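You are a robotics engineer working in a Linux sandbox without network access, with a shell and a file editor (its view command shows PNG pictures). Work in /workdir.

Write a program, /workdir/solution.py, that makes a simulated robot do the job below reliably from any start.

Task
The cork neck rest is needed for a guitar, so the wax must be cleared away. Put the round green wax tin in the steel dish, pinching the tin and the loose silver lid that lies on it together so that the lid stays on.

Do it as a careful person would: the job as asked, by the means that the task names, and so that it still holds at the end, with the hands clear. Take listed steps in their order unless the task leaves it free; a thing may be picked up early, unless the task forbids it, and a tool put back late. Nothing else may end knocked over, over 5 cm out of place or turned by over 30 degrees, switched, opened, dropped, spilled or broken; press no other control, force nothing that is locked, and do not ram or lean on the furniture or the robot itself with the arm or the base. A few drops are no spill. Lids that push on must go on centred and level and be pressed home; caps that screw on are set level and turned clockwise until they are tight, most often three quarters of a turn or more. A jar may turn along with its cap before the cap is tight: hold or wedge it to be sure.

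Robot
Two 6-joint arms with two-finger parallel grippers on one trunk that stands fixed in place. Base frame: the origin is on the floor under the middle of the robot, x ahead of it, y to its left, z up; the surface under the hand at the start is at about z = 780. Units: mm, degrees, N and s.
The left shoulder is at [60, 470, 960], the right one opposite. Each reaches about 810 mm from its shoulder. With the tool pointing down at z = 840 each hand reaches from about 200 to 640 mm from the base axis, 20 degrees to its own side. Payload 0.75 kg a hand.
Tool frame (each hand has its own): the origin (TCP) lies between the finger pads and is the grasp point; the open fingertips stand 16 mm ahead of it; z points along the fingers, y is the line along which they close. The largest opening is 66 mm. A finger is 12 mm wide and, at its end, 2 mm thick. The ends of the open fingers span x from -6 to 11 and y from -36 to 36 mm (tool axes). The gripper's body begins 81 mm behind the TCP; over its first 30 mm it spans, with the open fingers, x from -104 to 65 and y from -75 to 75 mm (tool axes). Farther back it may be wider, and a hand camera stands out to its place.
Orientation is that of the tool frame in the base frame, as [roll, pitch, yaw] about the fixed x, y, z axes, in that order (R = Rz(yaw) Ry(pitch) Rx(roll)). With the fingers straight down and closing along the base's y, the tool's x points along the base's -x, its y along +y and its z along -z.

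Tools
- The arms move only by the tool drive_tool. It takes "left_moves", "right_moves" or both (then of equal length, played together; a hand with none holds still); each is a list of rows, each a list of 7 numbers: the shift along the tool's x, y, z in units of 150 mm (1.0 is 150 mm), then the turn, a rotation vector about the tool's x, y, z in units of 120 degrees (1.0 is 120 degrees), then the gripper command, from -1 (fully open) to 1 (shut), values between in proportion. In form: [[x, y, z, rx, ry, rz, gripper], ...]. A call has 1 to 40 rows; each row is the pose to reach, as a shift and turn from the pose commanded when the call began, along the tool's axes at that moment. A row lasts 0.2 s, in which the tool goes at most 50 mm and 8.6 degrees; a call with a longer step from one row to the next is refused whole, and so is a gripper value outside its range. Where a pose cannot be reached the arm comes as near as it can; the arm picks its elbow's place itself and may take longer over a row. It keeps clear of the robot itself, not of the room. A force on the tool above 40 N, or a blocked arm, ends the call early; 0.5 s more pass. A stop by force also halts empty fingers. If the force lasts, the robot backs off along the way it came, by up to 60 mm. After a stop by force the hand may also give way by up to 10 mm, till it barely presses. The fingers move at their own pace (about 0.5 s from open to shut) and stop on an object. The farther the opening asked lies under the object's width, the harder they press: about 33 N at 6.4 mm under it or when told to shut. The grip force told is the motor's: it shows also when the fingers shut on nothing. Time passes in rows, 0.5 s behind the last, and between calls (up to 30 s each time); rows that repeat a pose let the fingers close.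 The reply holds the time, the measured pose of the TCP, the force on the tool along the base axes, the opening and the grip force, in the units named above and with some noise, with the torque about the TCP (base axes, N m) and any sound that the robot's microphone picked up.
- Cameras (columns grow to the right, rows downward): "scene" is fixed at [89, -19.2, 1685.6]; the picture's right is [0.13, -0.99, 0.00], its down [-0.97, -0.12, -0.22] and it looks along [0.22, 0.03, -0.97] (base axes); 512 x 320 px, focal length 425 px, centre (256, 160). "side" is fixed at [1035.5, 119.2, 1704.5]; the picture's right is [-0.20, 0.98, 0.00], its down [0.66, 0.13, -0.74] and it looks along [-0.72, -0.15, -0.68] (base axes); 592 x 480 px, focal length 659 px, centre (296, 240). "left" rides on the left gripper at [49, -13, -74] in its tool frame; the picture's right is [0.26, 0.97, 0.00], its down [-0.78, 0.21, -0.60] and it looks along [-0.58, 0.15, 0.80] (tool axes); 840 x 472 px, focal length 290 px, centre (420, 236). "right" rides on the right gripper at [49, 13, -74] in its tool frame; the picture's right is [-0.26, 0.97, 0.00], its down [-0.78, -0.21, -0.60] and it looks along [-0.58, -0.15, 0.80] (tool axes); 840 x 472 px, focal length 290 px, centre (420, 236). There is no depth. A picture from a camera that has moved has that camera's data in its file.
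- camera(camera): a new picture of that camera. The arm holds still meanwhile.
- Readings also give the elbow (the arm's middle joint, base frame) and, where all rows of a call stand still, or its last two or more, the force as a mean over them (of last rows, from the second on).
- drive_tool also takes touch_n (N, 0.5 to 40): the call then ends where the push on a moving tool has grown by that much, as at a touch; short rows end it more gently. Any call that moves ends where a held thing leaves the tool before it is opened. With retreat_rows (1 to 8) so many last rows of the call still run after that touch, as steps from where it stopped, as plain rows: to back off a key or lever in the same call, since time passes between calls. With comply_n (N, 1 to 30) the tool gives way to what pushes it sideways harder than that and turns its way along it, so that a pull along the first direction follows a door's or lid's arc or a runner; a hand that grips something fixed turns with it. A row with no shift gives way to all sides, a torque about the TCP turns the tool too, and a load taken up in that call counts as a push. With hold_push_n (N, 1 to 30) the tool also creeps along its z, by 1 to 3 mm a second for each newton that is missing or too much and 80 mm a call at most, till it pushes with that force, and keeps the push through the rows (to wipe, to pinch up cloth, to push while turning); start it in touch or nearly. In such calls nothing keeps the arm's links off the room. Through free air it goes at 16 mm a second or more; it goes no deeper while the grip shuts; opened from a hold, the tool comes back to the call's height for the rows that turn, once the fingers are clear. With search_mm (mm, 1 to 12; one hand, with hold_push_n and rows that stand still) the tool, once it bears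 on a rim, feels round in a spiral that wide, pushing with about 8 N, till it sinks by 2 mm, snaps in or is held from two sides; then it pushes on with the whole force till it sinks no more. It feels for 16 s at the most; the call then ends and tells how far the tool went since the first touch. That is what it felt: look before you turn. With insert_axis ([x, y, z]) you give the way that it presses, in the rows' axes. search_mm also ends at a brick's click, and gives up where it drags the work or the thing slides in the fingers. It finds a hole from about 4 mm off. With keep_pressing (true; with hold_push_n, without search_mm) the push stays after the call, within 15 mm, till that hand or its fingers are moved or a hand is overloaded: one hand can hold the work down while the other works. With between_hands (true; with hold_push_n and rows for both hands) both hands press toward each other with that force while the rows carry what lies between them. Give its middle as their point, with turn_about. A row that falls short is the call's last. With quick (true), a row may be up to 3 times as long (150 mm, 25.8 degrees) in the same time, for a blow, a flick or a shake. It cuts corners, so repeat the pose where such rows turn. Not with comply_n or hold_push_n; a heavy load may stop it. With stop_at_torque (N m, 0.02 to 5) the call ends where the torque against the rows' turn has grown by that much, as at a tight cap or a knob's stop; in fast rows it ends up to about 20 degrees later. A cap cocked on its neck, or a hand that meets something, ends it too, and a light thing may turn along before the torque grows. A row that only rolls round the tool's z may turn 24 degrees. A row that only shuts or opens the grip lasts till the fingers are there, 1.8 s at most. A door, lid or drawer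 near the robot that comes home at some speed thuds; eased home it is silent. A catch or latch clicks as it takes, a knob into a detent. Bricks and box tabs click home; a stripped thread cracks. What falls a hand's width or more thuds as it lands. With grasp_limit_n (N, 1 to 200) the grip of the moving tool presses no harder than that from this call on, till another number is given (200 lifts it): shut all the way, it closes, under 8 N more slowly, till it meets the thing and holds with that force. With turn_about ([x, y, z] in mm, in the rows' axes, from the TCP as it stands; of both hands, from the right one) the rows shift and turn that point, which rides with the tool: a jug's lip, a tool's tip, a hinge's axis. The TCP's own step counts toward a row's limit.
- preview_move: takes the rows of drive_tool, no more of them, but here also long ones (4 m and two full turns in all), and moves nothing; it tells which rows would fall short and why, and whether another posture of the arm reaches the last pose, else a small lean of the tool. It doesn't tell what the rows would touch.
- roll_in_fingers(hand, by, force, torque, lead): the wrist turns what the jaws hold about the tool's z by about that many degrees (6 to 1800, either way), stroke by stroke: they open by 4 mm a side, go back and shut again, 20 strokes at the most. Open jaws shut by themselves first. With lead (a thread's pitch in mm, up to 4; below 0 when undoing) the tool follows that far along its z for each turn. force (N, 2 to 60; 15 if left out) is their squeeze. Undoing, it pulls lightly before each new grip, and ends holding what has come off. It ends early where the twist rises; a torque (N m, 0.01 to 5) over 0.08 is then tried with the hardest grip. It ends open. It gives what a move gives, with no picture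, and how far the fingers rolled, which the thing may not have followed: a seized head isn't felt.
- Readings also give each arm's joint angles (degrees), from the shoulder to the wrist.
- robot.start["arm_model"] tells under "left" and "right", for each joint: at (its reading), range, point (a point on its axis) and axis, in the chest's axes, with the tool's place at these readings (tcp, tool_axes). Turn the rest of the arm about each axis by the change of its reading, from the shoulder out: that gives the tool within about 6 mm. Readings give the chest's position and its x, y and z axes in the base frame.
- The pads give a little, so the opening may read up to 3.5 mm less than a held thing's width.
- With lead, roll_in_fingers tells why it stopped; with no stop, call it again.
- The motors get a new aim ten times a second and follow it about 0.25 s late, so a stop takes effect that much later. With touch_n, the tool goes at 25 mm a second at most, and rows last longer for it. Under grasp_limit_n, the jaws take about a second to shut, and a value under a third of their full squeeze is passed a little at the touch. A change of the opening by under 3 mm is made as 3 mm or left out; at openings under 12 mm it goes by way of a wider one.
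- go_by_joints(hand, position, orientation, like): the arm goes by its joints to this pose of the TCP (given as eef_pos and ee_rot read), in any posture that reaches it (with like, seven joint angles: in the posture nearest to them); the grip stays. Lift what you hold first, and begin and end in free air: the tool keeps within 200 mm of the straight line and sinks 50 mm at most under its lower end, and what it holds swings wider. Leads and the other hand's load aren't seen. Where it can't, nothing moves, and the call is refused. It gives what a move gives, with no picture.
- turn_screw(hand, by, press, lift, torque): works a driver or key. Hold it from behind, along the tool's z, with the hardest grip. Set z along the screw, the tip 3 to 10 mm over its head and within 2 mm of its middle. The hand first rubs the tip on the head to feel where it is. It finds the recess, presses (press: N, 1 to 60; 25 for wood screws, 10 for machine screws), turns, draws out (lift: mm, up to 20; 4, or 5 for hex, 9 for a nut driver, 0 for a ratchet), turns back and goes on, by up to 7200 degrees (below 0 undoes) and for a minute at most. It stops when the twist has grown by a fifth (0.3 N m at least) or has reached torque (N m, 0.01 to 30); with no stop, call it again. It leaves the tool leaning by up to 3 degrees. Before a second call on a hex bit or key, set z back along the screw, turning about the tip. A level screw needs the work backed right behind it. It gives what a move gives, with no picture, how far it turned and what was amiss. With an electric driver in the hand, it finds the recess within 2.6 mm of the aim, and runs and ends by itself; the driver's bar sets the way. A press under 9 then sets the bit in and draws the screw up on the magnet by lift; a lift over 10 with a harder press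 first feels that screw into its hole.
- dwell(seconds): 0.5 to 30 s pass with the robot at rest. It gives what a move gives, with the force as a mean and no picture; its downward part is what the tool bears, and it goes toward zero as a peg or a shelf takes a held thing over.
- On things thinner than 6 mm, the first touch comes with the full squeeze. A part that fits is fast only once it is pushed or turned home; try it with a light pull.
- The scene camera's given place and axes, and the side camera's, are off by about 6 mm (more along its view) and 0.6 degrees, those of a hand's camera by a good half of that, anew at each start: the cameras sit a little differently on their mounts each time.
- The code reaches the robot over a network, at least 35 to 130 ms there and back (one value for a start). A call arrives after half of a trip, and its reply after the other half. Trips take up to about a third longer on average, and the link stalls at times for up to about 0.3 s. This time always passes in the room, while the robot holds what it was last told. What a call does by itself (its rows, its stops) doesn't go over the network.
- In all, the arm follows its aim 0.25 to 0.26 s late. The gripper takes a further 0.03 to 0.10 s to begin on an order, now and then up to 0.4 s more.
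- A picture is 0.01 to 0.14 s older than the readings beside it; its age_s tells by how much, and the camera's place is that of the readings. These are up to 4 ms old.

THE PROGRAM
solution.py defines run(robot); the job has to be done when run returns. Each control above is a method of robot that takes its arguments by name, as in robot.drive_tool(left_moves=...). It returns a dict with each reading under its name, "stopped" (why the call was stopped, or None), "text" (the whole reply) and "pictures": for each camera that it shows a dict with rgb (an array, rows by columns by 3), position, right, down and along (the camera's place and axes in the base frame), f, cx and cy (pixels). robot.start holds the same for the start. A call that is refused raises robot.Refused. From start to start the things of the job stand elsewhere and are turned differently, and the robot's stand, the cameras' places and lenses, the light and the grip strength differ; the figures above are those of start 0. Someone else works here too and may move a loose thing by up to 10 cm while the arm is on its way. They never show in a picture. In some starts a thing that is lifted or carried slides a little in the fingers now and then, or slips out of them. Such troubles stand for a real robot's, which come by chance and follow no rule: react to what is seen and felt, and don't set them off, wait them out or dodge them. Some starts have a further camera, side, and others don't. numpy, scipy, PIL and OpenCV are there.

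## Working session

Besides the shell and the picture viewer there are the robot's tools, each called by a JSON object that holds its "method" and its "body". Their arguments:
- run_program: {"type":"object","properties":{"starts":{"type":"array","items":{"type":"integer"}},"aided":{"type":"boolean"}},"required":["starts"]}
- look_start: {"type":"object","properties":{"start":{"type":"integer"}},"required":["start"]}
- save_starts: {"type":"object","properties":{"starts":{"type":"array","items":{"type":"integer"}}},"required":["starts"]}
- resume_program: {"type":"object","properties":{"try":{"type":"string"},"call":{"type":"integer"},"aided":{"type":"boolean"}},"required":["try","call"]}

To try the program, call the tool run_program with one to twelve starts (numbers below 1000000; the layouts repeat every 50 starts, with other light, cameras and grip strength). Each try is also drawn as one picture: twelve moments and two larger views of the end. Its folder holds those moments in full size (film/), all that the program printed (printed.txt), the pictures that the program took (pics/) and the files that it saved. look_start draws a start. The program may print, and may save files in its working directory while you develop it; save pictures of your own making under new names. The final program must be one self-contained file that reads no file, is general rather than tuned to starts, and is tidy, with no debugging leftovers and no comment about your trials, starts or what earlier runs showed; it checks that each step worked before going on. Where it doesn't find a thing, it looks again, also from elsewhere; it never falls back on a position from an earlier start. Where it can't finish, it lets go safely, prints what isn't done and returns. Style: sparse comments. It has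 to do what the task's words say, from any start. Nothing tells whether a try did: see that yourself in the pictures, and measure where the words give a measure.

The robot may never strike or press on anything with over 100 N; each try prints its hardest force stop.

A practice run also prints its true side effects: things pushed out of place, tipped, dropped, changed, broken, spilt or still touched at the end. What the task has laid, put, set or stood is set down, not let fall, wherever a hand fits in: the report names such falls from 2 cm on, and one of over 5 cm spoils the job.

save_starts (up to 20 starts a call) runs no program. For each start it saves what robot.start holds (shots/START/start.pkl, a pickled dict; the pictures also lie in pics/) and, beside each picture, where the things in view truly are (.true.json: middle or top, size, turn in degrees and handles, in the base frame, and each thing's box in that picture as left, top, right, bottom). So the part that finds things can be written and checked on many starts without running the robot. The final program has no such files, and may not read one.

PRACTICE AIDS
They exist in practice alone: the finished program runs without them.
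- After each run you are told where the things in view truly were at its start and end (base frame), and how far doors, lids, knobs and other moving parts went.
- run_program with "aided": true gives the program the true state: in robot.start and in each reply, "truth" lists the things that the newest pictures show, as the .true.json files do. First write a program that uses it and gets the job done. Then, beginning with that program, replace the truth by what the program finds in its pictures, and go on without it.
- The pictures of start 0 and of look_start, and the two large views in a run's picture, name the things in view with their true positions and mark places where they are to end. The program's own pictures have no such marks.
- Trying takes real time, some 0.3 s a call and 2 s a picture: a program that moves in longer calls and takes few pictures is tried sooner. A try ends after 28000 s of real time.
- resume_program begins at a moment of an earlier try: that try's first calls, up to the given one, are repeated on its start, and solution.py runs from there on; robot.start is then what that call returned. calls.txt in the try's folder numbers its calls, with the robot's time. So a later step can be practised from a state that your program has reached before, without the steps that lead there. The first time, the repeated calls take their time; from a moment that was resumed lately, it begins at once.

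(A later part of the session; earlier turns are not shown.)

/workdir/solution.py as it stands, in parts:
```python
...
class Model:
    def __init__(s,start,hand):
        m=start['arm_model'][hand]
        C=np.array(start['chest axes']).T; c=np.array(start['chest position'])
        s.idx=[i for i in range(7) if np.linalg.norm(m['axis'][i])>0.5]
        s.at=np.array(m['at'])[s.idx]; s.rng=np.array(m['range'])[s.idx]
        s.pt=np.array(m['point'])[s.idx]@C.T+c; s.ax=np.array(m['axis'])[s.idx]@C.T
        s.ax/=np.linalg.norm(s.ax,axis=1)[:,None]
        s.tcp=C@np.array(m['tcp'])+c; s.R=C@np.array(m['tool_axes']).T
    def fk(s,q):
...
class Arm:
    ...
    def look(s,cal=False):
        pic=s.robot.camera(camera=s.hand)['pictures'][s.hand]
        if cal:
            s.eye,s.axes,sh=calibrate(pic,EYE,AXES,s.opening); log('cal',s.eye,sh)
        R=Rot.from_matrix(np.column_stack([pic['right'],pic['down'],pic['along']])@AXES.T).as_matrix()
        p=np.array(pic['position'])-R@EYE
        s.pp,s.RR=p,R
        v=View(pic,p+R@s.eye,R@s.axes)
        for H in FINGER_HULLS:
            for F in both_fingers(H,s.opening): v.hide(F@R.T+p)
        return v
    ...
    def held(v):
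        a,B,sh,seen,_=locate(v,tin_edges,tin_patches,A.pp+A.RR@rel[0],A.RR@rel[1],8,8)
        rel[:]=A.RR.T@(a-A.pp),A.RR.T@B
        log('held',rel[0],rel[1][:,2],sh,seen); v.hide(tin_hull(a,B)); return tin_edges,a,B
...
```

```bash
cd /workdir && cat > dev.py <<'EOF'
"""Put the wax tin in the steel dish, pinching the tin and its loose lid together.

The fixed cameras give rough places. The right hand's camera then fits edge models of the
things, and the hand moves relative to those fits. Units are mm and degrees.
"""
from collections import namedtuple

import cv2
import numpy as np
from scipy.optimize import least_squares
from scipy.spatial.transform import Rotation

UP = np.array([0., 0., 1.])
TABLE = 780.
PLATFORM_FRONT, PLATFORM_TOP = 180., 833.

TIN_R, FOOT_R, LID_R, DISC_R = 45.2, 43., 46.5, 32.2
LID_BOTTOM, DISC_Z, LID_TOP = 16.5, 17.1, 24.5
REST_HALF_WIDTH, REST_HALF_LENGTH, REST_HALF_TOP = 25., 50., 26.6
REST_SHOULDER, REST_HEIGHT = 66.3, 84.
RIM_R, RIM_Z, BOTTOM_R, BOTTOM_Z, FLOOR_Z = 74.7, 41.5, 62.8, 12.3, 14.5

OPEN, PINCHED, TIP_X, TIP_Z = 66., 20., 1.8, 16.
PINCH_PITCH, LANDING_TILT = 12., 25.
SIDEWAYS_JOINTS = np.array([63., 56., 77., 44., -52., 59.])
RAIL_CORNERS = np.array([[x, -75., z] for x in (-35, 35) for z in (-81, -111)])
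FINGER_EDGES = np.array([
    [[7.0, 32.9, 15.0], [-3.3, 33.2, 15.1]], [[-3.2, 33.6, 8.9], [-27.8, 40.2, -61.1]],
    [[9.5, 37.4, 10.5], [20.4, 59.6, -42.4]], [[0.9, 35.3, -6.9], [-17.2, 40.1, -57.8]],
    [[3.2, 35.1, -5.9], [11.7, 39.3, -48.1]], [[9.8, 33.7, 9.6], [17.6, 37.9, -30.8]]])
FINGER_HULLS = np.array([
    [[8, 33, 16], [-4, 33, 16], [8.5, 35.5, 16], [-4, 35.5, 16],
     [-30, 41, -66], [20.5, 60, -42], [20, 39, -42], [20, 41, -66]],
    [[19, 39, -38], [20, 60, -42], [27, 40, -50], [27, 62, -51],
     [31, 41, -60], [31, 63, -60], [0, 41, -66], [20, 63, -70]]])

WARM, GREEN, BRIGHT = 8, 9, 10
GOOD_FIT = 0.48

LOG = open("log.txt", "w", buffering=1)  # dbg
np.set_printoptions(precision=2, suppress=True, linewidth=200)  # dbg
def log(*a): print(*[np.round(x, 2) if isinstance(x, (np.ndarray, float, np.floating)) else x for x in a], file=LOG)  # dbg
def rv(R): return Rotation.from_matrix(R).as_rotvec(degrees=True)  # dbg
SNAPS = []  # dbg
def snap(view, *fits):  # dbg
    im = view.rgb[:, :, ::-1].copy(); im[view.blind > 0] = im[view.blind > 0] * 0.8 + (40, 0, 0)  # dbg
    for shape, pose in fits:  # dbg
        for u, v in view.project(pose(shape.edges(pose.inv()(view.camera.p))[0])):  # dbg
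            cv2.circle(im, (int(u * 8), int(v * 8)), 8, (0, 0, 255), -1, cv2.LINE_AA, 3)  # dbg
    SNAPS.append(1); cv2.imwrite(f"dbg_{len(SNAPS):02d}.png", im); log("  snap", len(SNAPS))  # dbg

class Setback(Exception):
    """A step did not work out."""


# Geometry

def norm(v):
    return float(np.linalg.norm(v))


def unit(v):
    return np.asarray(v, float) / norm(v)


def turn(degrees):
    return Rotation.from_rotvec(degrees, degrees=True).as_matrix()


def turn_of(R):
    return Rotation.from_matrix(R).as_rotvec(degrees=True)


def ahead(heading):
    return turn(UP * heading)[:, 0]


def bearing(v):
    return float(np.degrees(np.arctan2(v[1], v[0])))


def ramp(a, low, high):
    return np.clip((a - low) / (high - low), 0, 1)


class Pose:
    def __init__(self, p=(0, 0, 0), R=np.eye(3)):
        self.p, self.R = np.array(p, float), R

    def __call__(self, points):
        return np.asarray(points) @ self.R.T + self.p

    def __matmul__(self, other):
        return Pose(self(other.p), self.R @ other.R)

    def inv(self):
        return Pose(-self.R.T @ self.p, self.R.T)

    def shifted(self, shift):
        return Pose(self.p + shift, self.R)

    def tilt(self):
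        return float(np.degrees(np.arccos(np.clip(self.R[2, 2], -1, 1))))

    def way_to(self, other, mm, degrees):
        spin = turn_of(self.R.T @ other.R)
        n = int(np.ceil(max(1, norm(other.p - self.p) / mm, norm(spin) / degrees)))
        return [Pose(self.p + (other.p - self.p) * k / n, self.R @ turn(spin * k / n))
                for k in range(1, n + 1)]


def sideways(heading, pitch, point=(0, 0, 0), at=(0, 0, 0)):
    """Tool pose with one finger above the other and the tool's `point` placed `at`."""
    level = np.column_stack([ahead(heading + 90), UP, ahead(heading)])
    R = level @ turn([pitch, 0, 0])
    return Pose(np.array(at) - R @ point, R)


def lower_tip(opening):
    return np.array([TIP_X, -opening / 2, TIP_Z])


def both_fingers(points, opening):
    points = points + [0, (opening - OPEN) / 2, 0]
    return [*points, *(points * [1, -1, 1])]


def camera_pose(picture):
    axes = np.column_stack([picture["right"], picture["down"], picture["along"]])
    return Pose(picture["position"], Rotation.from_matrix(axes).as_matrix())


HAND_CAMERA = camera_pose(dict(position=[48.7, 13, -74], right=[-0.256, 0.9667, 0],
                               down=[-0.7758, -0.2054, -0.5966], along=[-0.5767, -0.1529, 0.8025]))


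# Shapes: the edges (points, tangents) and colour patches visible from `eye`, origin at the bottom

Shape = namedtuple("Shape", "edges patches", defaults=[lambda eye: []])


def ring(radius, z, n=64):
    a = (np.arange(n) + 0.5) * 2 * np.pi / n
    out = np.column_stack([np.cos(a), np.sin(a), 0 * a])
    return out * radius + z * UP, np.cross(UP, out)


def segment(a, b, n):
    return a + (b - a) * ((np.arange(n) + 0.5) / n)[:, None], np.tile(unit(b - a), (n, 1))


def join(parts):
    return np.vstack([part[0] for part in parts]), np.vstack([part[1] for part in parts])


def facing(circle, eye, least):
    points, tangents = circle
    keep = ((eye - points) * np.cross(tangents, UP)).sum(1) > least * norm(eye)
    return points[keep], tangents[keep]


def seen_through(circle, eye, radius, z):
    points, tangents = circle
    t = (z - points[:, 2:]) / (eye[2] - points[:, 2:] + 1e-9)
    keep = (t[:, 0] > 0) & (np.linalg.norm((points + t * (eye - points))[:, :2], axis=1) < radius)
    return points[keep], tangents[keep]


def flanks(radius, low, high, eye, n):
    if radius > 0.95 * norm(eye[:2]):
        return []
    half = np.degrees(np.arccos(radius / norm(eye[:2])))
    feet = [radius * ahead(bearing(eye) + side * half) for side in (-1, 1)]
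    return [segment(foot + low * UP, foot + high * UP, n) for foot in feet]


def tin_edges(eye):
    from_above = eye[2] > LID_TOP + 0.08 * norm(eye)
    parts = [facing(ring(TIN_R, 2), eye, 0.1), facing(ring(LID_R - 0.2, LID_BOTTOM), eye, 0.1),
             facing(ring(LID_R + 0.1, LID_TOP), eye, -9 if from_above else 0),
             seen_through(ring(DISC_R, DISC_Z, 48), eye, LID_R - 6, LID_TOP)]
    if eye[2] < 1.2 * norm(eye[:2]):
        parts += flanks(TIN_R, 3, 14, eye, 5) + flanks(LID_R, 18, 23, eye, 3)
    return join(parts)


def tin_patches(eye):
    return [(facing(ring(TIN_R, 8, 48), eye, 0.3)[0], GREEN, 0.4),
            (seen_through(ring(38, DISC_Z, 48), eye, LID_R - 3, LID_TOP)[0], WARM, 0.5),
            (seen_through(ring(22, DISC_Z, 24), eye, LID_R - 3, LID_TOP)[0], WARM, -0.4)]


def tin_hull(pose):
    return pose(join([ring(TIN_R, 0, 24), ring(LID_R, LID_TOP, 24)])[0])


def dish_edges(eye):
    return join([ring(RIM_R, RIM_Z, 96), seen_through(ring(BOTTOM_R, BOTTOM_Z, 80), eye, RIM_R - 3, RIM_Z)])


def dish_patches(eye):
    floor = join([ring(30, BOTTOM_Z, 24), ring(50, BOTTOM_Z, 24)])
    return [(seen_through(floor, eye, RIM_R - 3, RIM_Z)[0], BRIGHT, 0.3),
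            (ring(RIM_R + 10, RIM_Z, 32)[0], BRIGHT, -0.3)]


def rest_edges(eye):
    half = np.array([[0, REST_HALF_LENGTH, 0], [0, REST_HALF_LENGTH, REST_SHOULDER],
                     [0, REST_HALF_TOP, REST_HEIGHT]])
    outline = np.vstack([half, half[::-1] * [1, -1, 1]])
    following, across = np.roll(outline, -1, 0), np.array([REST_HALF_WIDTH, 0, 0])
    visible = (np.cross(following - outline, across) * (eye - outline)).sum(1) > 0
    parts = []
    for k, (a, b) in enumerate(zip(outline, following)):
        for side in (-1, 1):
            if min(a[2], b[2]) < REST_HEIGHT and (visible[k] or side * eye[0] > REST_HALF_WIDTH):
                parts.append(segment(a + side * across, b + side * across, int(norm(b - a) / 4)))
        if a[2] < REST_HEIGHT and (visible[k] or visible[k - 1]):
            parts.append(segment(a - across, a + across, 10))
    return join(parts)


TIN, DISH, REST = Shape(tin_edges, tin_patches), Shape(dish_edges, dish_patches), Shape(rest_edges)


# Vision

Fit = namedtuple("Fit", "pose quality")


def edge_strength(gx, gy, nx, ny):
    across = np.linalg.norm(gx * nx + gy * ny, axis=-1)
    along = np.linalg.norm(gx * ny - gy * nx, axis=-1)
    return np.maximum(across - 0.8 * along, 0)


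def grid(*axes):
    return np.stack(np.meshgrid(*axes), -1).reshape(-1, 3)


class View:
    def __init__(self, picture, camera=None):
        self.rgb = np.asarray(picture["rgb"])  # dbg
        self.camera = camera or camera_pose(picture)
        self.focal, self.centre = picture["f"], np.array([picture["cx"], picture["cy"]]) - 0.5
        smooth = cv2.GaussianBlur(np.asarray(picture["rgb"], np.float32), (0, 0), 0.9)
        r, g, b = cv2.split(np.log(smooth + 12))
        self.tones = np.dstack([(r + g + b) / 3, 1.5 * (r - g), g - b])
        self.gx = cv2.Sobel(self.tones, -1, 1, 0, scale=1 / 8)
        self.gy = cv2.Sobel(self.tones, -1, 0, 1, scale=1 / 8)
        self.height, self.width = r.shape
        self.blind = np.zeros(r.shape, np.uint8)

    def project(self, points):
        c = (points - self.camera.p) @ self.camera.R
        return c[:, :2] / np.maximum(c[:, 2:], 1) * self.focal + self.centre

    def normals(self, points, tangents):
        d = self.project(points + 0.2 * tangents) - self.project(points)
        return d[:, ::-1] * [1, -1] / (np.linalg.norm(d, axis=1, keepdims=True) + 1e-9)

    def hide(self, points):
        hull = cv2.convexHull(np.clip(self.project(points), -4000, 4000).astype(np.int32))
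        cv2.fillConvexPoly(self.blind, hull, 1)
        cv2.polylines(self.blind, [hull], True, 1, 8)

    def shows(self, pixels):
        u, v = np.rint(pixels).astype(int).T
        inside = (u >= 2) & (v >= 2) & (u < self.width - 2) & (v < self.height - 2)
        inside[inside] = self.blind[v[inside], u[inside]] == 0
        return inside

    def layers(self, spread):
        """Edge evidence in eight directions, then the WARM, GREEN and BRIGHT colour evidence."""
        layers = []
        for a in np.arange(8) * np.pi / 8:
            e = edge_strength(self.gx, self.gy, np.cos(a), np.sin(a)).astype(np.float32)
            e = cv2.dilate(cv2.GaussianBlur(e / (e + 0.05), (0, 0), 0.8), np.ones((2 * spread + 1,) * 2))
            layers.append(cv2.GaussianBlur(e, (0, 0), 0.4 + 0.5 * spread))
        light, red, yellow = cv2.split(self.tones - np.median(self.tones[::4, ::4], axis=(0, 1)))
        red = red / 1.5
        layers += [ramp(red + yellow, 0.12, 0.4) * ramp(-red, -0.42, -0.28) * ramp(light, 0.1, 0.5),
                   ramp(-red, 0.08, 0.3) * ramp(yellow, -0.05, 0.08),
                   ramp(light, 0.1, 0.6) * ramp(-np.abs(red + yellow), -0.5, -0.3)]
        layers = np.array(layers, np.float32)
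        unknown = self.blind > 0
        unknown[[0, -1]] = unknown[:, [0, -1]] = True
        layers[:, unknown] = np.median(layers[:, ::4, ::4], axis=(1, 2))[:, None]
        return layers

    def scan(self, layers, shape, pose, shifts):
        """The evidence for the shape at each shift from the pose."""
        eye = pose.inv()(self.camera.p)
        points, tangents = shape.edges(eye)
        points = pose(points)
        n = self.normals(points, tangents @ pose.R.T)
        layer = np.rint(np.arctan2(n[:, 1], n[:, 0]) * 8 / np.pi).astype(int) % 8
        weights = np.full(len(points), 1 / len(points))
        for patch, colour, weight in shape.patches(eye):
            if len(patch) > 3:
                points = np.vstack([points, pose(patch)])
                layer = np.r_[layer, [colour] * len(patch)]
                weights = np.r_[weights, [weight / len(patch)] * len(patch)]
        c = self.camera.inv()(points).astype(np.float32)
        d = (shifts @ self.camera.R).astype(np.float32)
        scale = self.focal / np.maximum(c[:, 2] + d[:, 2:], 1)
        u = np.clip((c[:, 0] + d[:, :1]) * scale + self.centre[0] + 0.5, 0, self.width - 1)
        v = np.clip((c[:, 1] + d[:, 1:2]) * scale + self.centre[1] + 0.5, 0, self.height - 1)
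        return layers[layer, v.astype(np.int32), u.astype(np.int32)] @ weights

    def nearest_edges(self, pixels, normals, span):
        """Offset along each normal to the likeliest edge, and a weight for it."""
        t = np.arange(-span - 1, span + 1.01, 0.5)
        samples = (pixels[:, None] + t[:, None] * normals[:, None]).astype(np.float32)
        gx, gy = (cv2.remap(g, samples, None, cv2.INTER_LINEAR) for g in (self.gx, self.gy))
        e = edge_strength(gx, gy, normals[:, 0, None, None], normals[:, 1, None, None])
        mid = e[:, 1:-1]
        merit = (mid > e[:, :-2]) * (mid >= e[:, 2:]) * mid / (mid + 0.05)
        k = (merit * np.exp(-0.5 * (t[1:-1] / (span + 0.5)) ** 2)).argmax(1) + 1
        before, peak, after = (e[np.arange(len(k)), k + j] for j in (-1, 0, 1))
        fine = 0.25 * (before - after) / np.minimum(before - 2 * peak + after, -1e-6)
        return t[k] + np.clip(fine, -0.25, 0.25), (merit.max(1) > 0) * peak / (peak + 0.03)

    def refine(self, shape, pose, mm, degrees, prior=None, spans=(10, 8, 6, 4, 3, 2, 2)):
        """Pull the shape onto the picture's edges; mm and degrees say how loose the prior is."""
        prior = prior or pose
        stiffness = np.diag(1 / np.repeat([mm, np.radians(degrees)], 3) ** 2)
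        for span in spans:
            points, tangents = shape.edges(pose.inv()(self.camera.p))
            points = pose(points)
            shown = self.shows(self.project(points))
            if shown.sum() < 15:
                return Fit(pose, 0.)
            points = points[shown]
            pixels, n = self.project(points), self.normals(points, tangents[shown] @ pose.R.T)
            offsets, weights = self.nearest_edges(pixels, n, span)
            G = np.column_stack([((self.project(points + 0.1 * a) - pixels) * n).sum(1) * 10
                                 for a in np.eye(3)])
            J = np.hstack([G, np.cross(points - pose.p, G)])
            pull = np.r_[prior.p - pose.p, np.radians(turn_of(prior.R @ pose.R.T))]
            x = np.zeros(6)
            for scale in (span, 0.6 * span, 0.35 * span):
                w = 0.3 * weights / (1 + ((offsets - J @ x) / scale) ** 2) ** 2
                x = np.linalg.solve(J.T @ (J * w[:, None]) + stiffness, J.T @ (w * offsets) + stiffness @ pull)
            pose = Pose(pose.p + x[:3], turn(np.degrees(x[3:])) @ pose.R)
        matched = np.mean(weights * np.exp(-0.5 * ((offsets - J @ x) / 0.9) ** 2))
        return Fit(pose, matched * min(1, shown.mean() / 0.3))

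    def locate(self, shape, guess, mm, degrees):
        """Search for the shape within so many mm and degrees of the guess."""
        along = unit(guess.p - self.camera.p)
        side = unit(np.cross(along, guess.R[:, 2]))
        step = norm(guess.p - self.camera.p) / 80
        flat = np.arange(-mm, mm + step / 2, step)
        shifts = grid(flat, flat, np.arange(-mm, mm + step, 2.5 * step))
        shifts = shifts[np.linalg.norm(shifts, axis=1) <= 1.1 * mm + step] @ [side, np.cross(side, along), along]
        layers, seeds = self.layers(2), []
        for lean in (-0.7, 0, 0.7):
            pose = Pose(guess.p, turn(side * lean * degrees) @ guess.R)
            scores = self.scan(layers, shape, pose, shifts)
            for _ in range(4):
                best = shifts[scores.argmax()]
                seeds.append((scores.max(), pose.shifted(best)))
                scores[np.linalg.norm(shifts - best, axis=1) < 3 * step] = -1
        seeds.sort(key=lambda seed: -seed[0])
        fits = [self.refine(shape, pose, mm, degrees, guess, (6, 4, 3, 2, 2, 2)) for _, pose in seeds[:8]]
        return max(fits, key=lambda fit: fit.quality + 0.5 * self.scan(layers, shape, fit.pose, np.zeros((1, 3)))[0])

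    def sweep(self, shape, heights, spread=1):
        """The best score and place for the upright shape anywhere on the table."""
        layers, tile = self.layers(spread), np.arange(-48, 49, 3.)
        shifts = grid(tile, tile, np.array(heights) - heights[0])
        found = []
        for centre in grid(np.arange(230, 760, 99.), np.arange(-380, 400, 99.), heights[:1]):
            scores = self.scan(layers, shape, Pose(centre), shifts)
            found.append((scores.max(), centre + shifts[scores.argmax()]))
        return max(found, key=lambda entry: entry[0])


def camera_mount(picture, opening):
    """Where the hand camera really sits on the tool, from the finger edges that it sees."""
    eye = HAND_CAMERA.p
    edges = join([segment(a - eye, b - eye, min(25, int(norm(b - a) / 2)))
                  for a, b in both_fingers(FINGER_EDGES, opening)])
    view, fingers, nominal = View(picture, HAND_CAMERA), Shape(lambda _: edges), Pose(eye)
    shifts = grid(np.arange(-8, 8.1), np.arange(-8, 8.1), np.arange(-14, 14.1, 1.5)) @ HAND_CAMERA.R.T
    shift = shifts[view.scan(view.layers(3), fingers, nominal, shifts).argmax()]
    fit = view.refine(fingers, nominal.shifted(shift), 4, 0.2, nominal)
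    return Fit(nominal @ fit.pose.inv() @ HAND_CAMERA, fit.quality)


# The arm

class Arm:
    def __init__(self, robot, hand):
        self.robot, self.hand = robot, hand
        model = robot.start["arm_model"][hand]
        chest = Pose(robot.start["chest position"], np.array(robot.start["chest axes"]).T)
        self.real = np.linalg.norm(model["axis"], axis=1) > 0.5
        self.home, self.limits = np.array(model["at"])[self.real], np.array(model["range"])[self.real]
        self.pivots = chest(model["point"])[self.real]
        self.axes = np.array([chest.R @ unit(axis) for axis in np.array(model["axis"])[self.real]])
        self.home_tool = chest @ Pose(model["tcp"], np.array(model["tool_axes"]).T)
        # Friction leaves each joint this far from its aim after moving up or down; learnt on the way.
        self.lag_up = np.array([-0.17, 0.3, -0.15, 0.07, -0.08, -0.08])
        self.lag_down = np.array([0.17, 2.6, 0.85, 0.47, 0.32, 0.32])
        self.gap = OPEN
        self.read(robot.start)
        self.aim = self.joints

    def forward(self, joints):
        pose = Pose()
        for R, pivot in zip(turn(self.axes * (joints - self.home)[:, None]), self.pivots):
            pose = pose @ Pose(pivot - R @ pivot, R)
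        return pose @ self.home_tool

    def inverse(self, pose, near):
        def error(joints):
            tool = self.forward(joints)
            return np.r_[tool.p - pose.p, 3.5 * turn_of(tool.R @ pose.R.T)]
        low, high = self.limits.T
        return least_squares(error, np.clip(near, low + 1, high - 1), bounds=(low, high), max_nfev=60).x

    def slack(self, poses):
        """Least room, in degrees, to a joint limit or a straight wrist at and between these poses."""
        joints, here, least = self.joints, self.tool, np.inf
        for goal in poses:
            for pose in here.way_to(goal, 50, 10):
                joints = self.inverse(pose, joints)
                least = min(least, np.abs(self.limits - joints[:, None]).min(), abs(joints[4]) - 12)
            here = goal
        return least

    def read(self, reply):
        R = Rotation.from_euler("xyz", reply[f"{self.hand}_ee_rot"], degrees=True).as_matrix()
        self.tool = Pose(reply[f"{self.hand}_eef_pos"], R)
        self.joints = self.inverse(self.tool, np.array(reply[f"{self.hand}_joint angles"])[self.real])
        self.opening = reply[f"{self.hand}_opening"]
        self.force = np.array(reply[f"{self.hand}_wrist_force"]); self.clock = reply["clock"]  # dbg
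        if reply["stopped"]:
            log(reply["text"])  # dbg
            self.aim = self.joints
            raise Setback(f"the {self.hand} arm was stopped: {reply['stopped']}")

    def jump(self, pose, near):
        self.aim = self.inverse(pose, near)
        like = np.zeros(len(self.real))
        like[self.real] = self.aim
        self.read(self.robot.go_by_joints(
            hand=self.hand, position=pose.p.tolist(), like=like.tolist(),
            orientation=Rotation.from_matrix(pose.R).as_euler("xyz", degrees=True).tolist()))

    def play(self, aims, gaps):
        rows, last = [], self.forward(self.aim)
        for aim, gap in zip(aims, gaps):
            rows += [(pose, aim, gap) for pose in last.way_to(self.forward(aim), 45, 8)]
            last = rows[-1][0]
        origin = self.forward(self.aim)
        for first in range(0, len(rows), 40):
            moves = []
            for pose, self.aim, self.gap in rows[first:first + 40]:
                step = origin.inv() @ pose
                moves.append([*(step.p / 150).tolist(), *(turn_of(step.R) / 120).tolist(), 1 - 2 * self.gap / OPEN])
            origin = pose
            self.read(self.robot.drive_tool(**{f"{self.hand}_moves": moves}))

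    def step(self, goal, mm=12, degrees=4, gap=None):
        """Go straight to the goal, aiming each joint past it by its friction lag."""
        lag = self.joints - self.aim
        up, down = np.minimum(self.lag_up, lag), np.maximum(self.lag_down, lag)
        joints, travel, aims = self.joints, np.zeros(6), []
        for pose in self.tool.way_to(goal, mm, degrees):
            change = self.inverse(pose, joints) - joints
            joints = joints + change
            travel = np.where(change * travel > 0, travel + change, change)
            way = np.sign(travel) * (np.abs(travel) > 0.05)
            aim = joints - np.select([way > 0, way < 0], [up, down], (up + down) / 2)
            aims.append(np.clip(aim, *self.limits.T))
        gaps = [self.gap] * len(aims) if gap is None else np.linspace(self.gap, gap, len(aims) + 1)[1:].tolist()
        self.play(aims + aims[-1:], gaps + gaps[-1:])
        moved = (travel + self.joints - joints) * way > 0.12
        lag = self.joints - self.aim
        self.lag_up = np.where(moved & (way > 0), 0.3 * self.lag_up + 0.7 * lag, self.lag_up)
        self.lag_down = np.where(moved & (way < 0), 0.3 * self.lag_down + 0.7 * lag, self.lag_down)
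        log("   step", self.clock, self.tool.p, "err", self.tool.p - goal.p, rv(self.tool.R @ goal.R.T), "off", lag, "F", self.force, "o", self.opening)  # dbg

    def move(self, goal, within=5., mm=12):
        for _ in range(4):
            self.step(goal, mm)
            if norm(self.tool.p - goal.p) < within:
                return
        if norm(self.tool.p - goal.p) > within + 5:
            raise Setback("the hand did not get to where it was sent")

    def fingers(self, *gaps):
        self.play([self.aim] * len(gaps), gaps)
        log("   fingers", self.clock, self.tool.p, self.opening)  # dbg


# The job

class Job:
    def __init__(self, robot):
        self.robot = robot
        self.left, self.arm = Arm(robot, "left"), Arm(robot, "right")
        self.fixed = [name for name in ("scene", "side") if name in robot.start["pictures"]]
        self.mount = Fit(HAND_CAMERA, 0.)
        self.held = None

    def hand_view(self):
        picture = self.robot.camera(camera="right")["pictures"]["right"]
        self.seen_from = camera_pose(picture) @ HAND_CAMERA.inv()
        if self.mount.quality < GOOD_FIT and self.arm.opening > OPEN - 3:
            self.mount = max(self.mount, camera_mount(picture, self.arm.opening), key=lambda fit: fit.quality)
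            log("mount", self.mount.pose.p, self.mount.quality)  # dbg
        view = View(picture, self.seen_from @ self.mount.pose)
        for hull in both_fingers(FINGER_HULLS, self.arm.opening):
            view.hide(self.seen_from(hull))
        return view

    def spot(self, shape, height, least):
        """The rough place of a thing, from the first fixed camera that shows it clearly."""
        found = []
        for name in self.fixed:
            found.append(View(self.robot.camera(camera=name)["pictures"][name]).sweep(shape, [height]))
            log("spot", name, *found[-1])  # dbg
            if found[-1][0] > least:
                break
        return max(found, key=lambda entry: entry[0])[1]

    def stand_aside(self, arm, side):
        arm.jump(Pose([380, 420 * side, 1060], turn([0, 180, 0])), np.array([0., 0., 95., 0., 90., 0.]))

    def radial(self, place):
        return bearing(place - self.arm.pivots[0])

    def survey(self, place):
        heading = max(15, self.radial(place) - 42)
        goal = sideways(heading, PINCH_PITCH, at=place - 130 * ahead(heading) + 90 * UP)
        if self.arm.joints[4] > 0:
            self.arm.jump(goal.shifted(70 * UP), SIDEWAYS_JOINTS)
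        self.arm.move(goal, mm=15)
        view = self.hand_view()
        tin = view.locate(TIN, Pose(place), 42, 6)
        log("survey", tin.pose.p - place, rv(tin.pose.R), tin.quality)  # dbg
        if tin.quality < GOOD_FIT:
            snap(view, (TIN, tin.pose))  # dbg
            raise Setback("the tin is not where it was seen")
        view.hide(tin_hull(tin.pose))
        yaw = bearing(tin.pose.R[:, 0])
        under = [tin.pose @ Pose(-REST_HEIGHT * UP, turn(UP * (a - yaw))) for a in range(-60, 61, 5)]
        layers, shifts = view.layers(2), grid(np.arange(-12, 13, 2.), np.arange(-12, 13, 2.), [0.])
        scores = np.array([view.scan(layers, REST, pose, shifts) for pose in under])
        seeds = [under[k].shifted(shifts[scores[k].argmax()]) for k in np.argsort(-scores.max(1))[:4]]
        rest = max((view.refine(REST, pose, 4, 3) for pose in seeds), key=lambda fit: fit.quality)
        log("rest", tin.pose.inv()(rest.pose.p), rv(rest.pose.R), rest.quality); snap(view, (TIN, tin.pose), (REST, rest.pose))  # dbg
        if rest.quality < 0.6 * GOOD_FIT:
            raise Setback("the tin is not on the neck rest")
        return tin.pose, rest.pose

    @staticmethod
    def pinch_pose(tin, rest, heading, back=0.):
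        """The lower finger goes under the overhanging tin, to just short of the neck rest."""
        centre, way = rest.inv()(tin.p), ahead(heading)
        short = (REST_HALF_WIDTH + 2 + 6 * abs(way[1]) + centre[0]) / way[0]
        tip = centre - (np.clip(short, 24, 36) + back) * way - 1.7 * UP
        return rest @ sideways(heading, PINCH_PITCH, lower_tip(PINCHED), tip)

    def pick(self, place):
        tin, rest = self.survey(place)
        heading = max((15, 20, 10, 25, 5, 30, 0, -10, -20), key=lambda h: min(
            8, self.arm.slack([self.pinch_pose(tin, rest, h, back) for back in (35, 0)])))
        log("heading", heading)  # dbg
        for back in (35, 8, 0, 0, 0):
            self.arm.move(self.pinch_pose(tin, rest, heading, back), 2 if back else 1.2, mm=8)
            view = self.hand_view()
            fit = view.locate(TIN, tin, 10, 3)
            view.hide(tin_hull(fit.pose))
            under = view.refine(REST, rest.shifted(fit.pose.p - tin.p), 4, 2)
            log("track", fit.pose.p - tin.p, fit.quality, under.quality, under.pose.inv()(fit.pose.p), "tip", under.pose.inv()(self.seen_from(lower_tip(PINCHED)))); snap(view, (TIN, fit.pose), (REST, under.pose))  # dbg
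            if fit.quality < GOOD_FIT:
                raise Setback("lost sight of the tin")
            tin, rest = fit.pose, under.pose
            if norm(self.pinch_pose(tin, rest, heading).p - self.seen_from.p) < 2:
                break
        self.taken_at = self.arm.tool
        self.arm.fingers(55, 45, 38, 32, 28, 24, 20, 0, 0)
        self.held = self.taken_at.inv() @ tin
        self.check_hold()
        self.arm.move(self.arm.tool.shifted(30 * UP), 15, mm=5)
        self.arm.move(self.taken_at.shifted(85 * UP), 15)

    def check_hold(self):
        """See how the tin lies in the fingers; returns the view with the tin masked."""
        if not PINCHED - 6 < self.arm.opening < PINCHED + 8:
            raise Setback("the tin and its lid are not between the fingers")
        view = self.hand_view()
        fit = view.locate(TIN, self.seen_from @ self.held, 10, 8)
        if fit.quality > GOOD_FIT:
            self.held = self.seen_from.inv() @ fit.pose
        log("held", self.held.p, self.held.R[:, 2], fit.quality); snap(view, (TIN, fit.pose))  # dbg
        view.hide(tin_hull(self.seen_from @ self.held))
        return view

    def landing_pose(self, dish, heading, above=0.):
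        """The tin's far edge meets the floor while the lower finger stays clear of the near rim."""
        droop = max(PINCH_PITCH, np.degrees(-np.arcsin(self.held.R[2, 2])))
        far_edge = self.held.p * [1, 0, 1] + [0, -2.4, 0] + FOOT_R * turn([-droop, 0, 0])[:, 2]
        at = (50 - 0.1 * above) * ahead(heading) + (FLOOR_Z + above) * UP
        return dish @ sideways(heading, LANDING_TILT + droop, far_edge, at)

    def release_pose(self, dish, heading, along, above, pitch, gap):
        at = along * ahead(heading) + (TIP_X - self.held.p[0]) * ahead(heading + 90) + (FLOOR_Z + above) * UP
        return dish @ sideways(heading, pitch, lower_tip(gap), at)

    @staticmethod
    def hover_pose(dish, heading):
        return sideways(heading, 20, at=dish.p - 60 * ahead(heading) + 175 * UP)

    def choose_heading(self, dish):
        def room(heading):
            landing = self.landing_pose(dish, heading)
            rail = landing(RAIL_CORNERS)
            clear = np.maximum(rail[:, 0] - PLATFORM_FRONT, rail[:, 2] - PLATFORM_TOP).min()
            slack = self.arm.slack([self.hover_pose(dish, heading), landing,
                                    self.release_pose(dish, heading, -25, 9, 56, OPEN)])
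            log("  room", heading, slack, clear)  # dbg
            return min(slack, (clear - 15) / 2)

        tried = {}
        for offset in (-30, -22, -40, 60, 70, 50, -12):
            heading = self.radial(dish.p) + offset
            tried[heading] = room(heading)
            if tried[heading] > 6:
                break
        return max(tried, key=tried.get)

    def hover(self):
        """Carry the tin to above the dish, following the dish if it is seen elsewhere."""
        for _ in range(4):
            heading = self.choose_heading(self.dish)
            self.arm.move(self.hover_pose(self.dish, heading), 10, mm=15)
            view = self.check_hold()
            fit = view.locate(DISH, Pose(self.dish.p), 42, 6)
            log("hover", heading, fit.pose.p - self.dish.p, rv(fit.pose.R), fit.quality); snap(view, (DISH, fit.pose))  # dbg
            if fit.quality < GOOD_FIT:
                place = view.sweep(DISH, [TABLE, TABLE - 12, TABLE + 12], 2)[1]
                fit = view.locate(DISH, Pose(place), 25, 6)
                log("wide", place, fit.pose.p, fit.quality); snap(view, (DISH, fit.pose))  # dbg
            if fit.quality < GOOD_FIT:
                self.arm.move(self.taken_at.shifted(110 * UP), 10, mm=15)
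                self.dish = Pose(self.spot(DISH, TABLE, 0.72))
                continue
            moved, self.dish = norm(fit.pose.p - self.dish.p), fit.pose
            if moved < 40:
                return heading
        raise Setback("the dish was not found")

    def track_dish(self, view):
        fit = view.refine(DISH, self.dish, 5, 1.5)
        if fit.quality < GOOD_FIT:
            fit = view.locate(DISH, self.dish, 15, 3)
        log("dish", fit.pose.p - self.dish.p, rv(fit.pose.R), fit.quality, "tip", turn(-UP * bearing(self.seen_from.R[:, 2])) @ fit.pose.inv()(self.seen_from(lower_tip(self.arm.opening)))); snap(view, (DISH, fit.pose))  # dbg
        if fit.quality > GOOD_FIT:
            self.dish = fit.pose
        return fit.quality > GOOD_FIT

    def lower(self, heading):
        for above in (60, 20, 0):
            self.arm.move(self.landing_pose(self.dish, heading, above), 2 + above / 10, mm=8 if above else 4)
            if not self.track_dish(self.check_hold()):
                raise Setback("lost sight of the dish")
        if norm(self.landing_pose(self.dish, heading).p - self.seen_from.p) > 3:
            self.arm.move(self.landing_pose(self.dish, heading), 2, mm=4)

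    def release(self, heading):
        """Open and steepen the hand, so that the tin slides down the lower finger onto the floor."""
        slid = 0.7 * (self.held.p[2] - 42.7)
        self.arm.fingers(16, 20, 24, 28, 28)
        for along, above, pitch, gap in ((-19, 21, 44, 40), (-22, 15, 50, 52), (-25, 9, 56, OPEN)):
            self.arm.step(self.release_pose(self.dish, heading, along - slid, above, pitch, gap), 3, 1.5, gap)
            view = self.hand_view()
            view.hide(tin_hull(self.dish @ Pose(10 * ahead(heading) + (FLOOR_Z + above / 2) * UP)))
            self.track_dish(view)
        for along, above, mm in ((-34, 13, 2), (-43, 23, 4), (-70, 100, 12)):
            self.arm.step(self.release_pose(self.dish, heading, along - slid, above, 56, OPEN), mm)
        self.held = None

    def result(self, heading):
        view = self.hand_view()
        tin = view.locate(TIN, self.dish @ Pose(10 * ahead(heading) + FLOOR_Z * UP), 25, 8)
        view.hide(tin_hull(tin.pose))
        self.track_dish(view)
        inside = self.dish.inv() @ tin.pose
        log("result", inside.p, inside.tilt(), tin.quality); snap(view, (TIN, tin.pose))  # dbg
        self.arm.move(self.arm.tool.shifted(80 * UP), 15, mm=20)
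        return tin.quality > GOOD_FIT and norm(inside.p[:2]) < 25 and inside.p[2] < FLOOR_Z + 6 and inside.tilt() < 8

    def run(self):
        if self.left.tool.p[1] < 400:
            self.stand_aside(self.left, 1)
        self.dish = Pose(self.spot(DISH, TABLE, 0.72))
        self.pick(self.spot(TIN, TABLE + REST_HEIGHT, 0.65))
        heading = self.hover()
        self.lower(heading)
        self.release(heading)
        print("done" if self.result(heading) else "not confirmed")


def run(robot):
    try:
        Job(robot).run()
    except Setback as why:
        print(why)
        robot.camera(camera="scene"); robot.camera(camera="right")  # dbg
EOF
cp dev.py solution.py; python3 -c "import solution"; rm -f log.txt
```

```text
(no output)
```

{"method": "run_program", "body": {"starts": [0,2,9]}}

```text
start 0: the program ran to its end; ended at 77 s after 42 calls; force stops 0; side effects: none; picture: runs/010_start0/film.png
truly, at the start (base frame, mm): open wax tin middle [400.0, 100.0, 874.0], turned -90.0 degrees; steel parts dish middle [306.0, -73.0, 801.0], turned 127.0 degrees; wax tin lid middle [400.0, 100.0, 884.0], turned -90.0 degrees; cork neck rest middle [400.0, 100.0, 822.0], turned -90.0 degrees
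truly, at the end (base frame, mm): open wax tin middle [298.0, -58.0, 805.0], turned 18.0 degrees; steel parts dish middle [306.0, -73.0, 801.0], turned 127.0 degrees; wax tin lid middle [298.0, -58.0, 815.0], turned 18.0 degrees; cork neck rest middle [400.0, 100.0, 822.0], turned -90.0 degrees; polishing cloth middle [590.0, 580.0, 787.0], its own corners [[502.0, 633.0, 783.0], [521.0, 498.0, 786.0], [679.0, 516.0, 787.0], [658.0, 665.0, 784.0]], 95% lying open; loose string post middle [689.0, -174.0, 783.0], turned -151.0 degrees; loose string post middle [705.0, -175.0, 783.0], turned -128.0 degrees
truly, parts that move: red guitar A-string tuning key turns from 0 (shut) to 360 (open) degrees: 0 at the start, 0 to 0 on the way, 0 at the end; red guitar low E-string tuning key turns from 0 (shut) to 360 (open) degrees: 0 at the start, 0 to 0 on the way, 0 at the end; red guitar D-string tuning key turns from 0 (shut) to 360 (open) degrees: 0 at the start, 0 to 0 on the way, 0 at the end
done

start 2: the program ran to its end; ended at 68 s after 37 calls; force stops 0; side effects: none; picture: runs/010_start2/film.png
truly, at the start (base frame, mm): open wax tin middle [500.0, 100.0, 874.0], turned -90.0 degrees; steel parts dish middle [603.0, -78.0, 801.0], turned 110.0 degrees; wax tin lid middle [500.0, 100.0, 884.0], turned -90.0 degrees; cork neck rest middle [500.0, 100.0, 822.0], turned -90.0 degrees
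truly, at the end (base frame, mm): open wax tin middle [620.0, -76.0, 805.0], turned -102.0 degrees; steel parts dish middle [603.0, -78.0, 801.0], turned 110.0 degrees; wax tin lid middle [620.0, -76.0, 815.0], turned -102.0 degrees; cork neck rest middle [500.0, 100.0, 822.0], turned -90.0 degrees; loose string post middle [789.0, -174.0, 783.0], turned -151.0 degrees; loose string post middle [801.0, -158.0, 783.0], turned -175.0 degrees; loose string post middle [808.0, -132.0, 783.0], turned -176.0 degrees; loose string post middle [816.0, -113.0, 783.0], turned 167.0 degrees; loose string post middle [817.0, -124.0, 783.0], turned 172.0 degrees; loose string post middle [806.0, -174.0, 783.0], turned -128.0 degrees; loose string post middle [819.0, -151.0, 783.0], turned 174.0 degrees; loose string post middle [819.0, -170.0, 783.0], turned -123.0 degrees; loose string post middle [827.0, -145.0, 783.0], turned 177.0 degrees; loose string post middle [829.0, -137.0, 783.0], turned -179.0 degrees; worm peg middle [847.0, -42.0, 783.0], turned 38.0 degrees; loose string post middle [826.0, -193.0, 783.0], turned -178.0 degrees
done

start 9: the program ran to its end; ended at 67 s after 37 calls; force stops 0; side effects: none; picture: runs/010_start9/film.png
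truly, at the start (base frame, mm): open wax tin middle [450.0, 100.0, 874.0], turned -90.0 degrees; steel parts dish middle [474.0, -86.0, 801.0], turned 51.0 degrees; wax tin lid middle [450.0, 100.0, 884.0], turned -90.0 degrees; cork neck rest middle [450.0, 100.0, 822.0], turned -90.0 degrees
truly, at the end (base frame, mm): open wax tin middle [491.0, -84.0, 805.0], turned -89.0 degrees; steel parts dish middle [474.0, -86.0, 801.0], turned 51.0 degrees; wax tin lid middle [491.0, -84.0, 815.0], turned -89.0 degrees; cork neck rest middle [450.0, 100.0, 822.0], turned -90.0 degrees; loose string post middle [739.0, -174.0, 783.0], turned -151.0 degrees; loose string post middle [751.0, -158.0, 783.0], turned -175.0 degrees; loose string post middle [758.0, -132.0, 783.0], turned -176.0 degrees; polishing cloth middle [640.0, 580.0, 787.0], its own corners [[552.0, 633.0, 783.0], [571.0, 498.0, 786.0], [729.0, 517.0, 787.0], [708.0, 665.0, 784.0]], 95% lying open; loose string post middle [756.0, -174.0, 783.0], turned -128.0 degrees; loose string post middle [766.0, -113.0, 783.0], turned 167.0 degrees; loose string post middle [767.0, -124.0, 783.0], turned 172.0 degrees; loose string post middle [769.0, -151.0, 783.0], turned 174.0 degrees; loose string post middle [769.0, -170.0, 783.0], turned -123.0 degrees; loose string post middle [777.0, -145.0, 783.0], turned 177.0 degrees; loose string post middle [779.0, -137.0, 783.0], turned -179.0 degrees; loose string post middle [776.0, -193.0, 783.0], turned -178.0 degrees
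truly, parts that move: red guitar D-string tuning key turns from 0 (shut) to 360 (open) degrees: 0 at the start, 0 to 0 on the way, 0 at the end; red guitar A-string tuning key turns from 0 (shut) to 360 (open) degrees: 0 at the start, 0 to 0 on the way, 0 at the end; red guitar low E-string tuning key turns from 0 (shut) to 360 (open) degrees: 0 at the start, 0 to 0 on the way, 0 at the end
done
```

```bash
cd /workdir && grep -v "  snap" runs/010_start0/log.txt | cut -c1-190
```

```text
spot scene 0.92 [305. -74. 780.]
spot scene 1.16 [398. 100. 864.]
   step 9.6 [274.4  61.9 954.7] err [0.49 0.64 0.7 ] [-0.06  0.19 -0.04] off [-0.24  0.23 -0.44  0.77  0.46 -0.49] F [0.6 2.3 5.2] o 65.9
mount [ 49.9   13.8  -74.51] 0.67
survey [-1.05 16.17 -0.06] [ 1.17  0.33 -0.  ] 0.76
rest [ -0.54   0.04 -82.98] [1.33 0.33 2.  ] 0.77
heading 15
   step 17.2 [323.5  94.1 876.1] err [1.19 2.92 0.87] [ 0.61 -0.17  0.29] off [ 0.04  0.56  0.23  0.27  0.16 -0.08] F [-1.  -0.4  3.1] o 65.9
   step 18.3 [322.7  89.5 870.4] err [ 0.39 -1.68 -4.83] [-0.68  0.27 -0.2 ] off [-0.22  2.94 -0.29  0.45  0.34 -0.03] F [  4.5  19.6 -11.1] o 65.9
   step 19.3 [322.3  90.6 874.7] err [-0.01 -0.58 -0.53] [ 0.11  0.09 -0.1 ] off [-0.22  2.93  0.52  0.5   0.18  0.04] F [ 0.7  4.  -7.9] o 65.9
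track [ 1.73 -3.11 -1.42] 0.74 0.75 [-0.08  0.15 83.46] tip [-64.17 -14.98  82.11]
   step 22.1 [348.3  95.6 873.1] err [-2.27 -0.52 -1.12] [-0.05 -0.1   0.12] off [ 0.3   0.42  0.94  0.28 -0.11  0.46] F [ -4.6 -18.7   6.2] o 65.9
   step 23.2 [351.8  95.7 874.2] err [ 1.23 -0.42 -0.02] [-0.05 -0.1   0.02] off [ 0.17  1.63  1.    0.08 -0.05  0.5 ] F [ -2.6 -11.3  -1.2] o 65.9
track [-0.19 -0.85  0.69] 0.75 0.76 [-0.38  0.14 83.55] tip [-34.95  -9.88  81.45]
   step 25.4 [358.7  99.3 875.6] err [0.35 1.7  0.76] [ 0.09 -0.04  0.24] off [0.15 0.53 0.66 0.23 0.19 0.37] F [ -4.  -19.5   6.2] o 65.9
   step 26.6 [359.1  97.2 874.2] err [ 0.75 -0.4  -0.64] [-0.06  0.13 -0.25] off [-0.06  2.95 -0.53  0.56  0.26 -0.26] F [ 5.1 18.7 -8.2] o 65.9
track [ 0.29 -0.14  0.11] 0.73 0.76 [-0.32  0.1  83.51] tip [-27.83  -8.32  81.53]
   fingers 30.4 [358.8  96.1 874.3] 19.8
held [ 3.52 -1.51 44.06] [-0.    0.97 -0.23] 0.7
   step 33.5 [358.1  94.  897.8] err [-0.7 -2.1 -6.5] [-0.79  0.18  0.01] off [0.02 3.14 0.23 0.2  0.07 0.44] F [  4.4  19.7 -11.4] o 19.4
   step 35.7 [359.1  97.2 957.6] err [ 0.   0.  -1.6] [-0.41 -0.02 -0.1 ] off [ 0.02  3.37  0.56  0.37 -0.08  0.02] F [  1.2  -1.1 -10.1] o 19.4
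  room 28.26 13.36 0.42
  room 36.26 7.19 0.42
  room 18.26 21.12 0.42
  room 118.26 9.78 159.81
   step 43.7 [ 332.4 -127.7  952.9] err [-1.01 -0.85 -2.1 ] [-0.43 -0.46  0.54] off [ 0.23  0.55  0.57 -0.34  0.36 -0.24] F [-13.8  -4.6   1.2] o 19.4
held [ 2.82 -3.58 41.98] [-0.01  0.98 -0.19] 0.69
hover 118.26 [10.91 -4.1  -8.74] [-1.4 -0.1 -0. ] 0.8
   step 48.5 [329.5 -98.5 892.9] err [-1.5  -0.83  1.24] [0.01 0.15 0.05] off [-0.18  0.22  0.89 -0.15 -0.18 -0.17] F [-11.6  -9.1   1.2] o 19.4
held [ 3.12 -3.06 41.73] [-0.    0.98 -0.2 ] 0.75
dish [1.39 2.3  2.86] [-1.32 -0.27 -0.  ] 0.77 tip [-22.16   3.05 100.94]
   step 51.5 [330.1 -92.8 854.2] err [-0.4  -0.19 -0.1 ] [-0.46 -0.01  0.25] off [-0.06  0.19  0.67 -0.82 -0.25  0.74] F [-10.3  -9.    3.9] o 19.4
held [ 2.94 -3.1  41.75] [-0.    0.98 -0.2 ] 0.75
dish [-0.61 -0.29  1.07] [-2.58 -0.52 -0.  ] 0.62 tip [-18.04  -1.34  60.69]
   step 54.6 [330.4 -89.9 835.8] err [1.79 0.48 0.08] [ 0.32 -0.35 -0.15] off [-0.2   0.26 -0.01 -0.49 -0.06  0.25] F [ 2.1 -0.1  3.2] o 19.4
held [ 3.07 -3.11 41.79] [-0.    0.98 -0.2 ] 0.8
dish [-0.61  1.13 -0.24] [-1.7  -0.84  0.01] 0.69 tip [-16.12  -3.85  42.95]
   step 56.7 [327.6 -90.7 841.5] err [-0.2  -0.56  6.15] [ 0.44 -0.63  0.03] off [-0.04  2.2   0.52 -0.4   0.17  0.07] F [ 14.    8.6 -10. ] o 19.4
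   step 58.0 [326.6 -90.9 834.8] err [-1.2  -0.76 -0.55] [-0.12  0.2   0.13] off [ 0.02  0.25  0.86 -0.26  0.21 -0.13] F [-13.1  -7.5   2.7] o 19.4
   fingers 60.6 [326.7 -91.1 834.6] 27.9
   step 62.6 [326.3 -85.2 837.4] err [0.85 0.57 0.95] [ 0.15  0.12 -0.27] off [-0.23  2.51  0.75 -0.02 -0.15 -0.17] F [-0.6 -1.8 -8.5] o 40.3
dish [1.27 0.69 0.97] [-1.35 -1.22  0.02] 0.68 tip [-19.33  -1.34  35.5 ]
   step 65.0 [325.6 -82.2 834.7] err [ 1.25 -0.43 -0.05] [ 0.13  0.11 -0.29] off [-0.43  2.57  0.76  0.23 -0.15 -0.26] F [ 0.5 -2.4 -8.7] o 52.4
dish [0.55 1.13 1.59] [-1.22 -1.69  0.02] 0.7 tip [-23.78  -1.8   27.92]
   step 67.3 [323.1 -75.4 834. ] err [1.31 0.36 1.06] [ 0.08 -0.4   0.09] off [-0.43  2.47  0.64  0.01 -0.02 -0.3 ] F [ 3.3  0.  -8.5] o 65.9
dish [0.62 0.95 0.46] [-2.51 -1.09 -0.  ] 0.61 tip [-26.06  -2.55  23.85]
   step 69.6 [327.2 -80.4 838.6] err [0.03 0.91 0.77] [ 0.22 -0.15 -0.16] off [ 0.28  2.37  0.76  0.26  0.51 -0.34] F [ 1.6  2.7 -8.9] o 65.7
   step 71.3 [331.2 -90.7 847.8] err [-0.04 -1.91 -0.44] [-0.47  0.28  0.15] off [ 0.15  2.48  0.25 -0.24 -0.03 -0.  ] F [ 2.5  5.1 -9. ] o 65.7
   step 73.7 [ 342.2 -111.   927.5] err [-0.35 -1.83  1.06] [ 0.36 -0.41  0.14] off [ 0.11  1.96  1.26 -0.16  0.42 -0.25] F [-1.3  0.7 -9.3] o 65.7
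dish [ 3.67  0.27 -7.51] [-1.12 -0.89  0.01] 0.51 tip [-67.31   1.22 124.78]
result [-7.31 15.21 20.05] 1.81 0.65
   step 76.5 [ 343.3 -116.  1004.6] err [ 1.1 -5.  -2.9] [ 4.39 -0.82  3.  ] off [ 0.14  1.96  1.14 -0.22  0.35 -0.09] F [-0.8  0.2 -8.5] o 65.7
```

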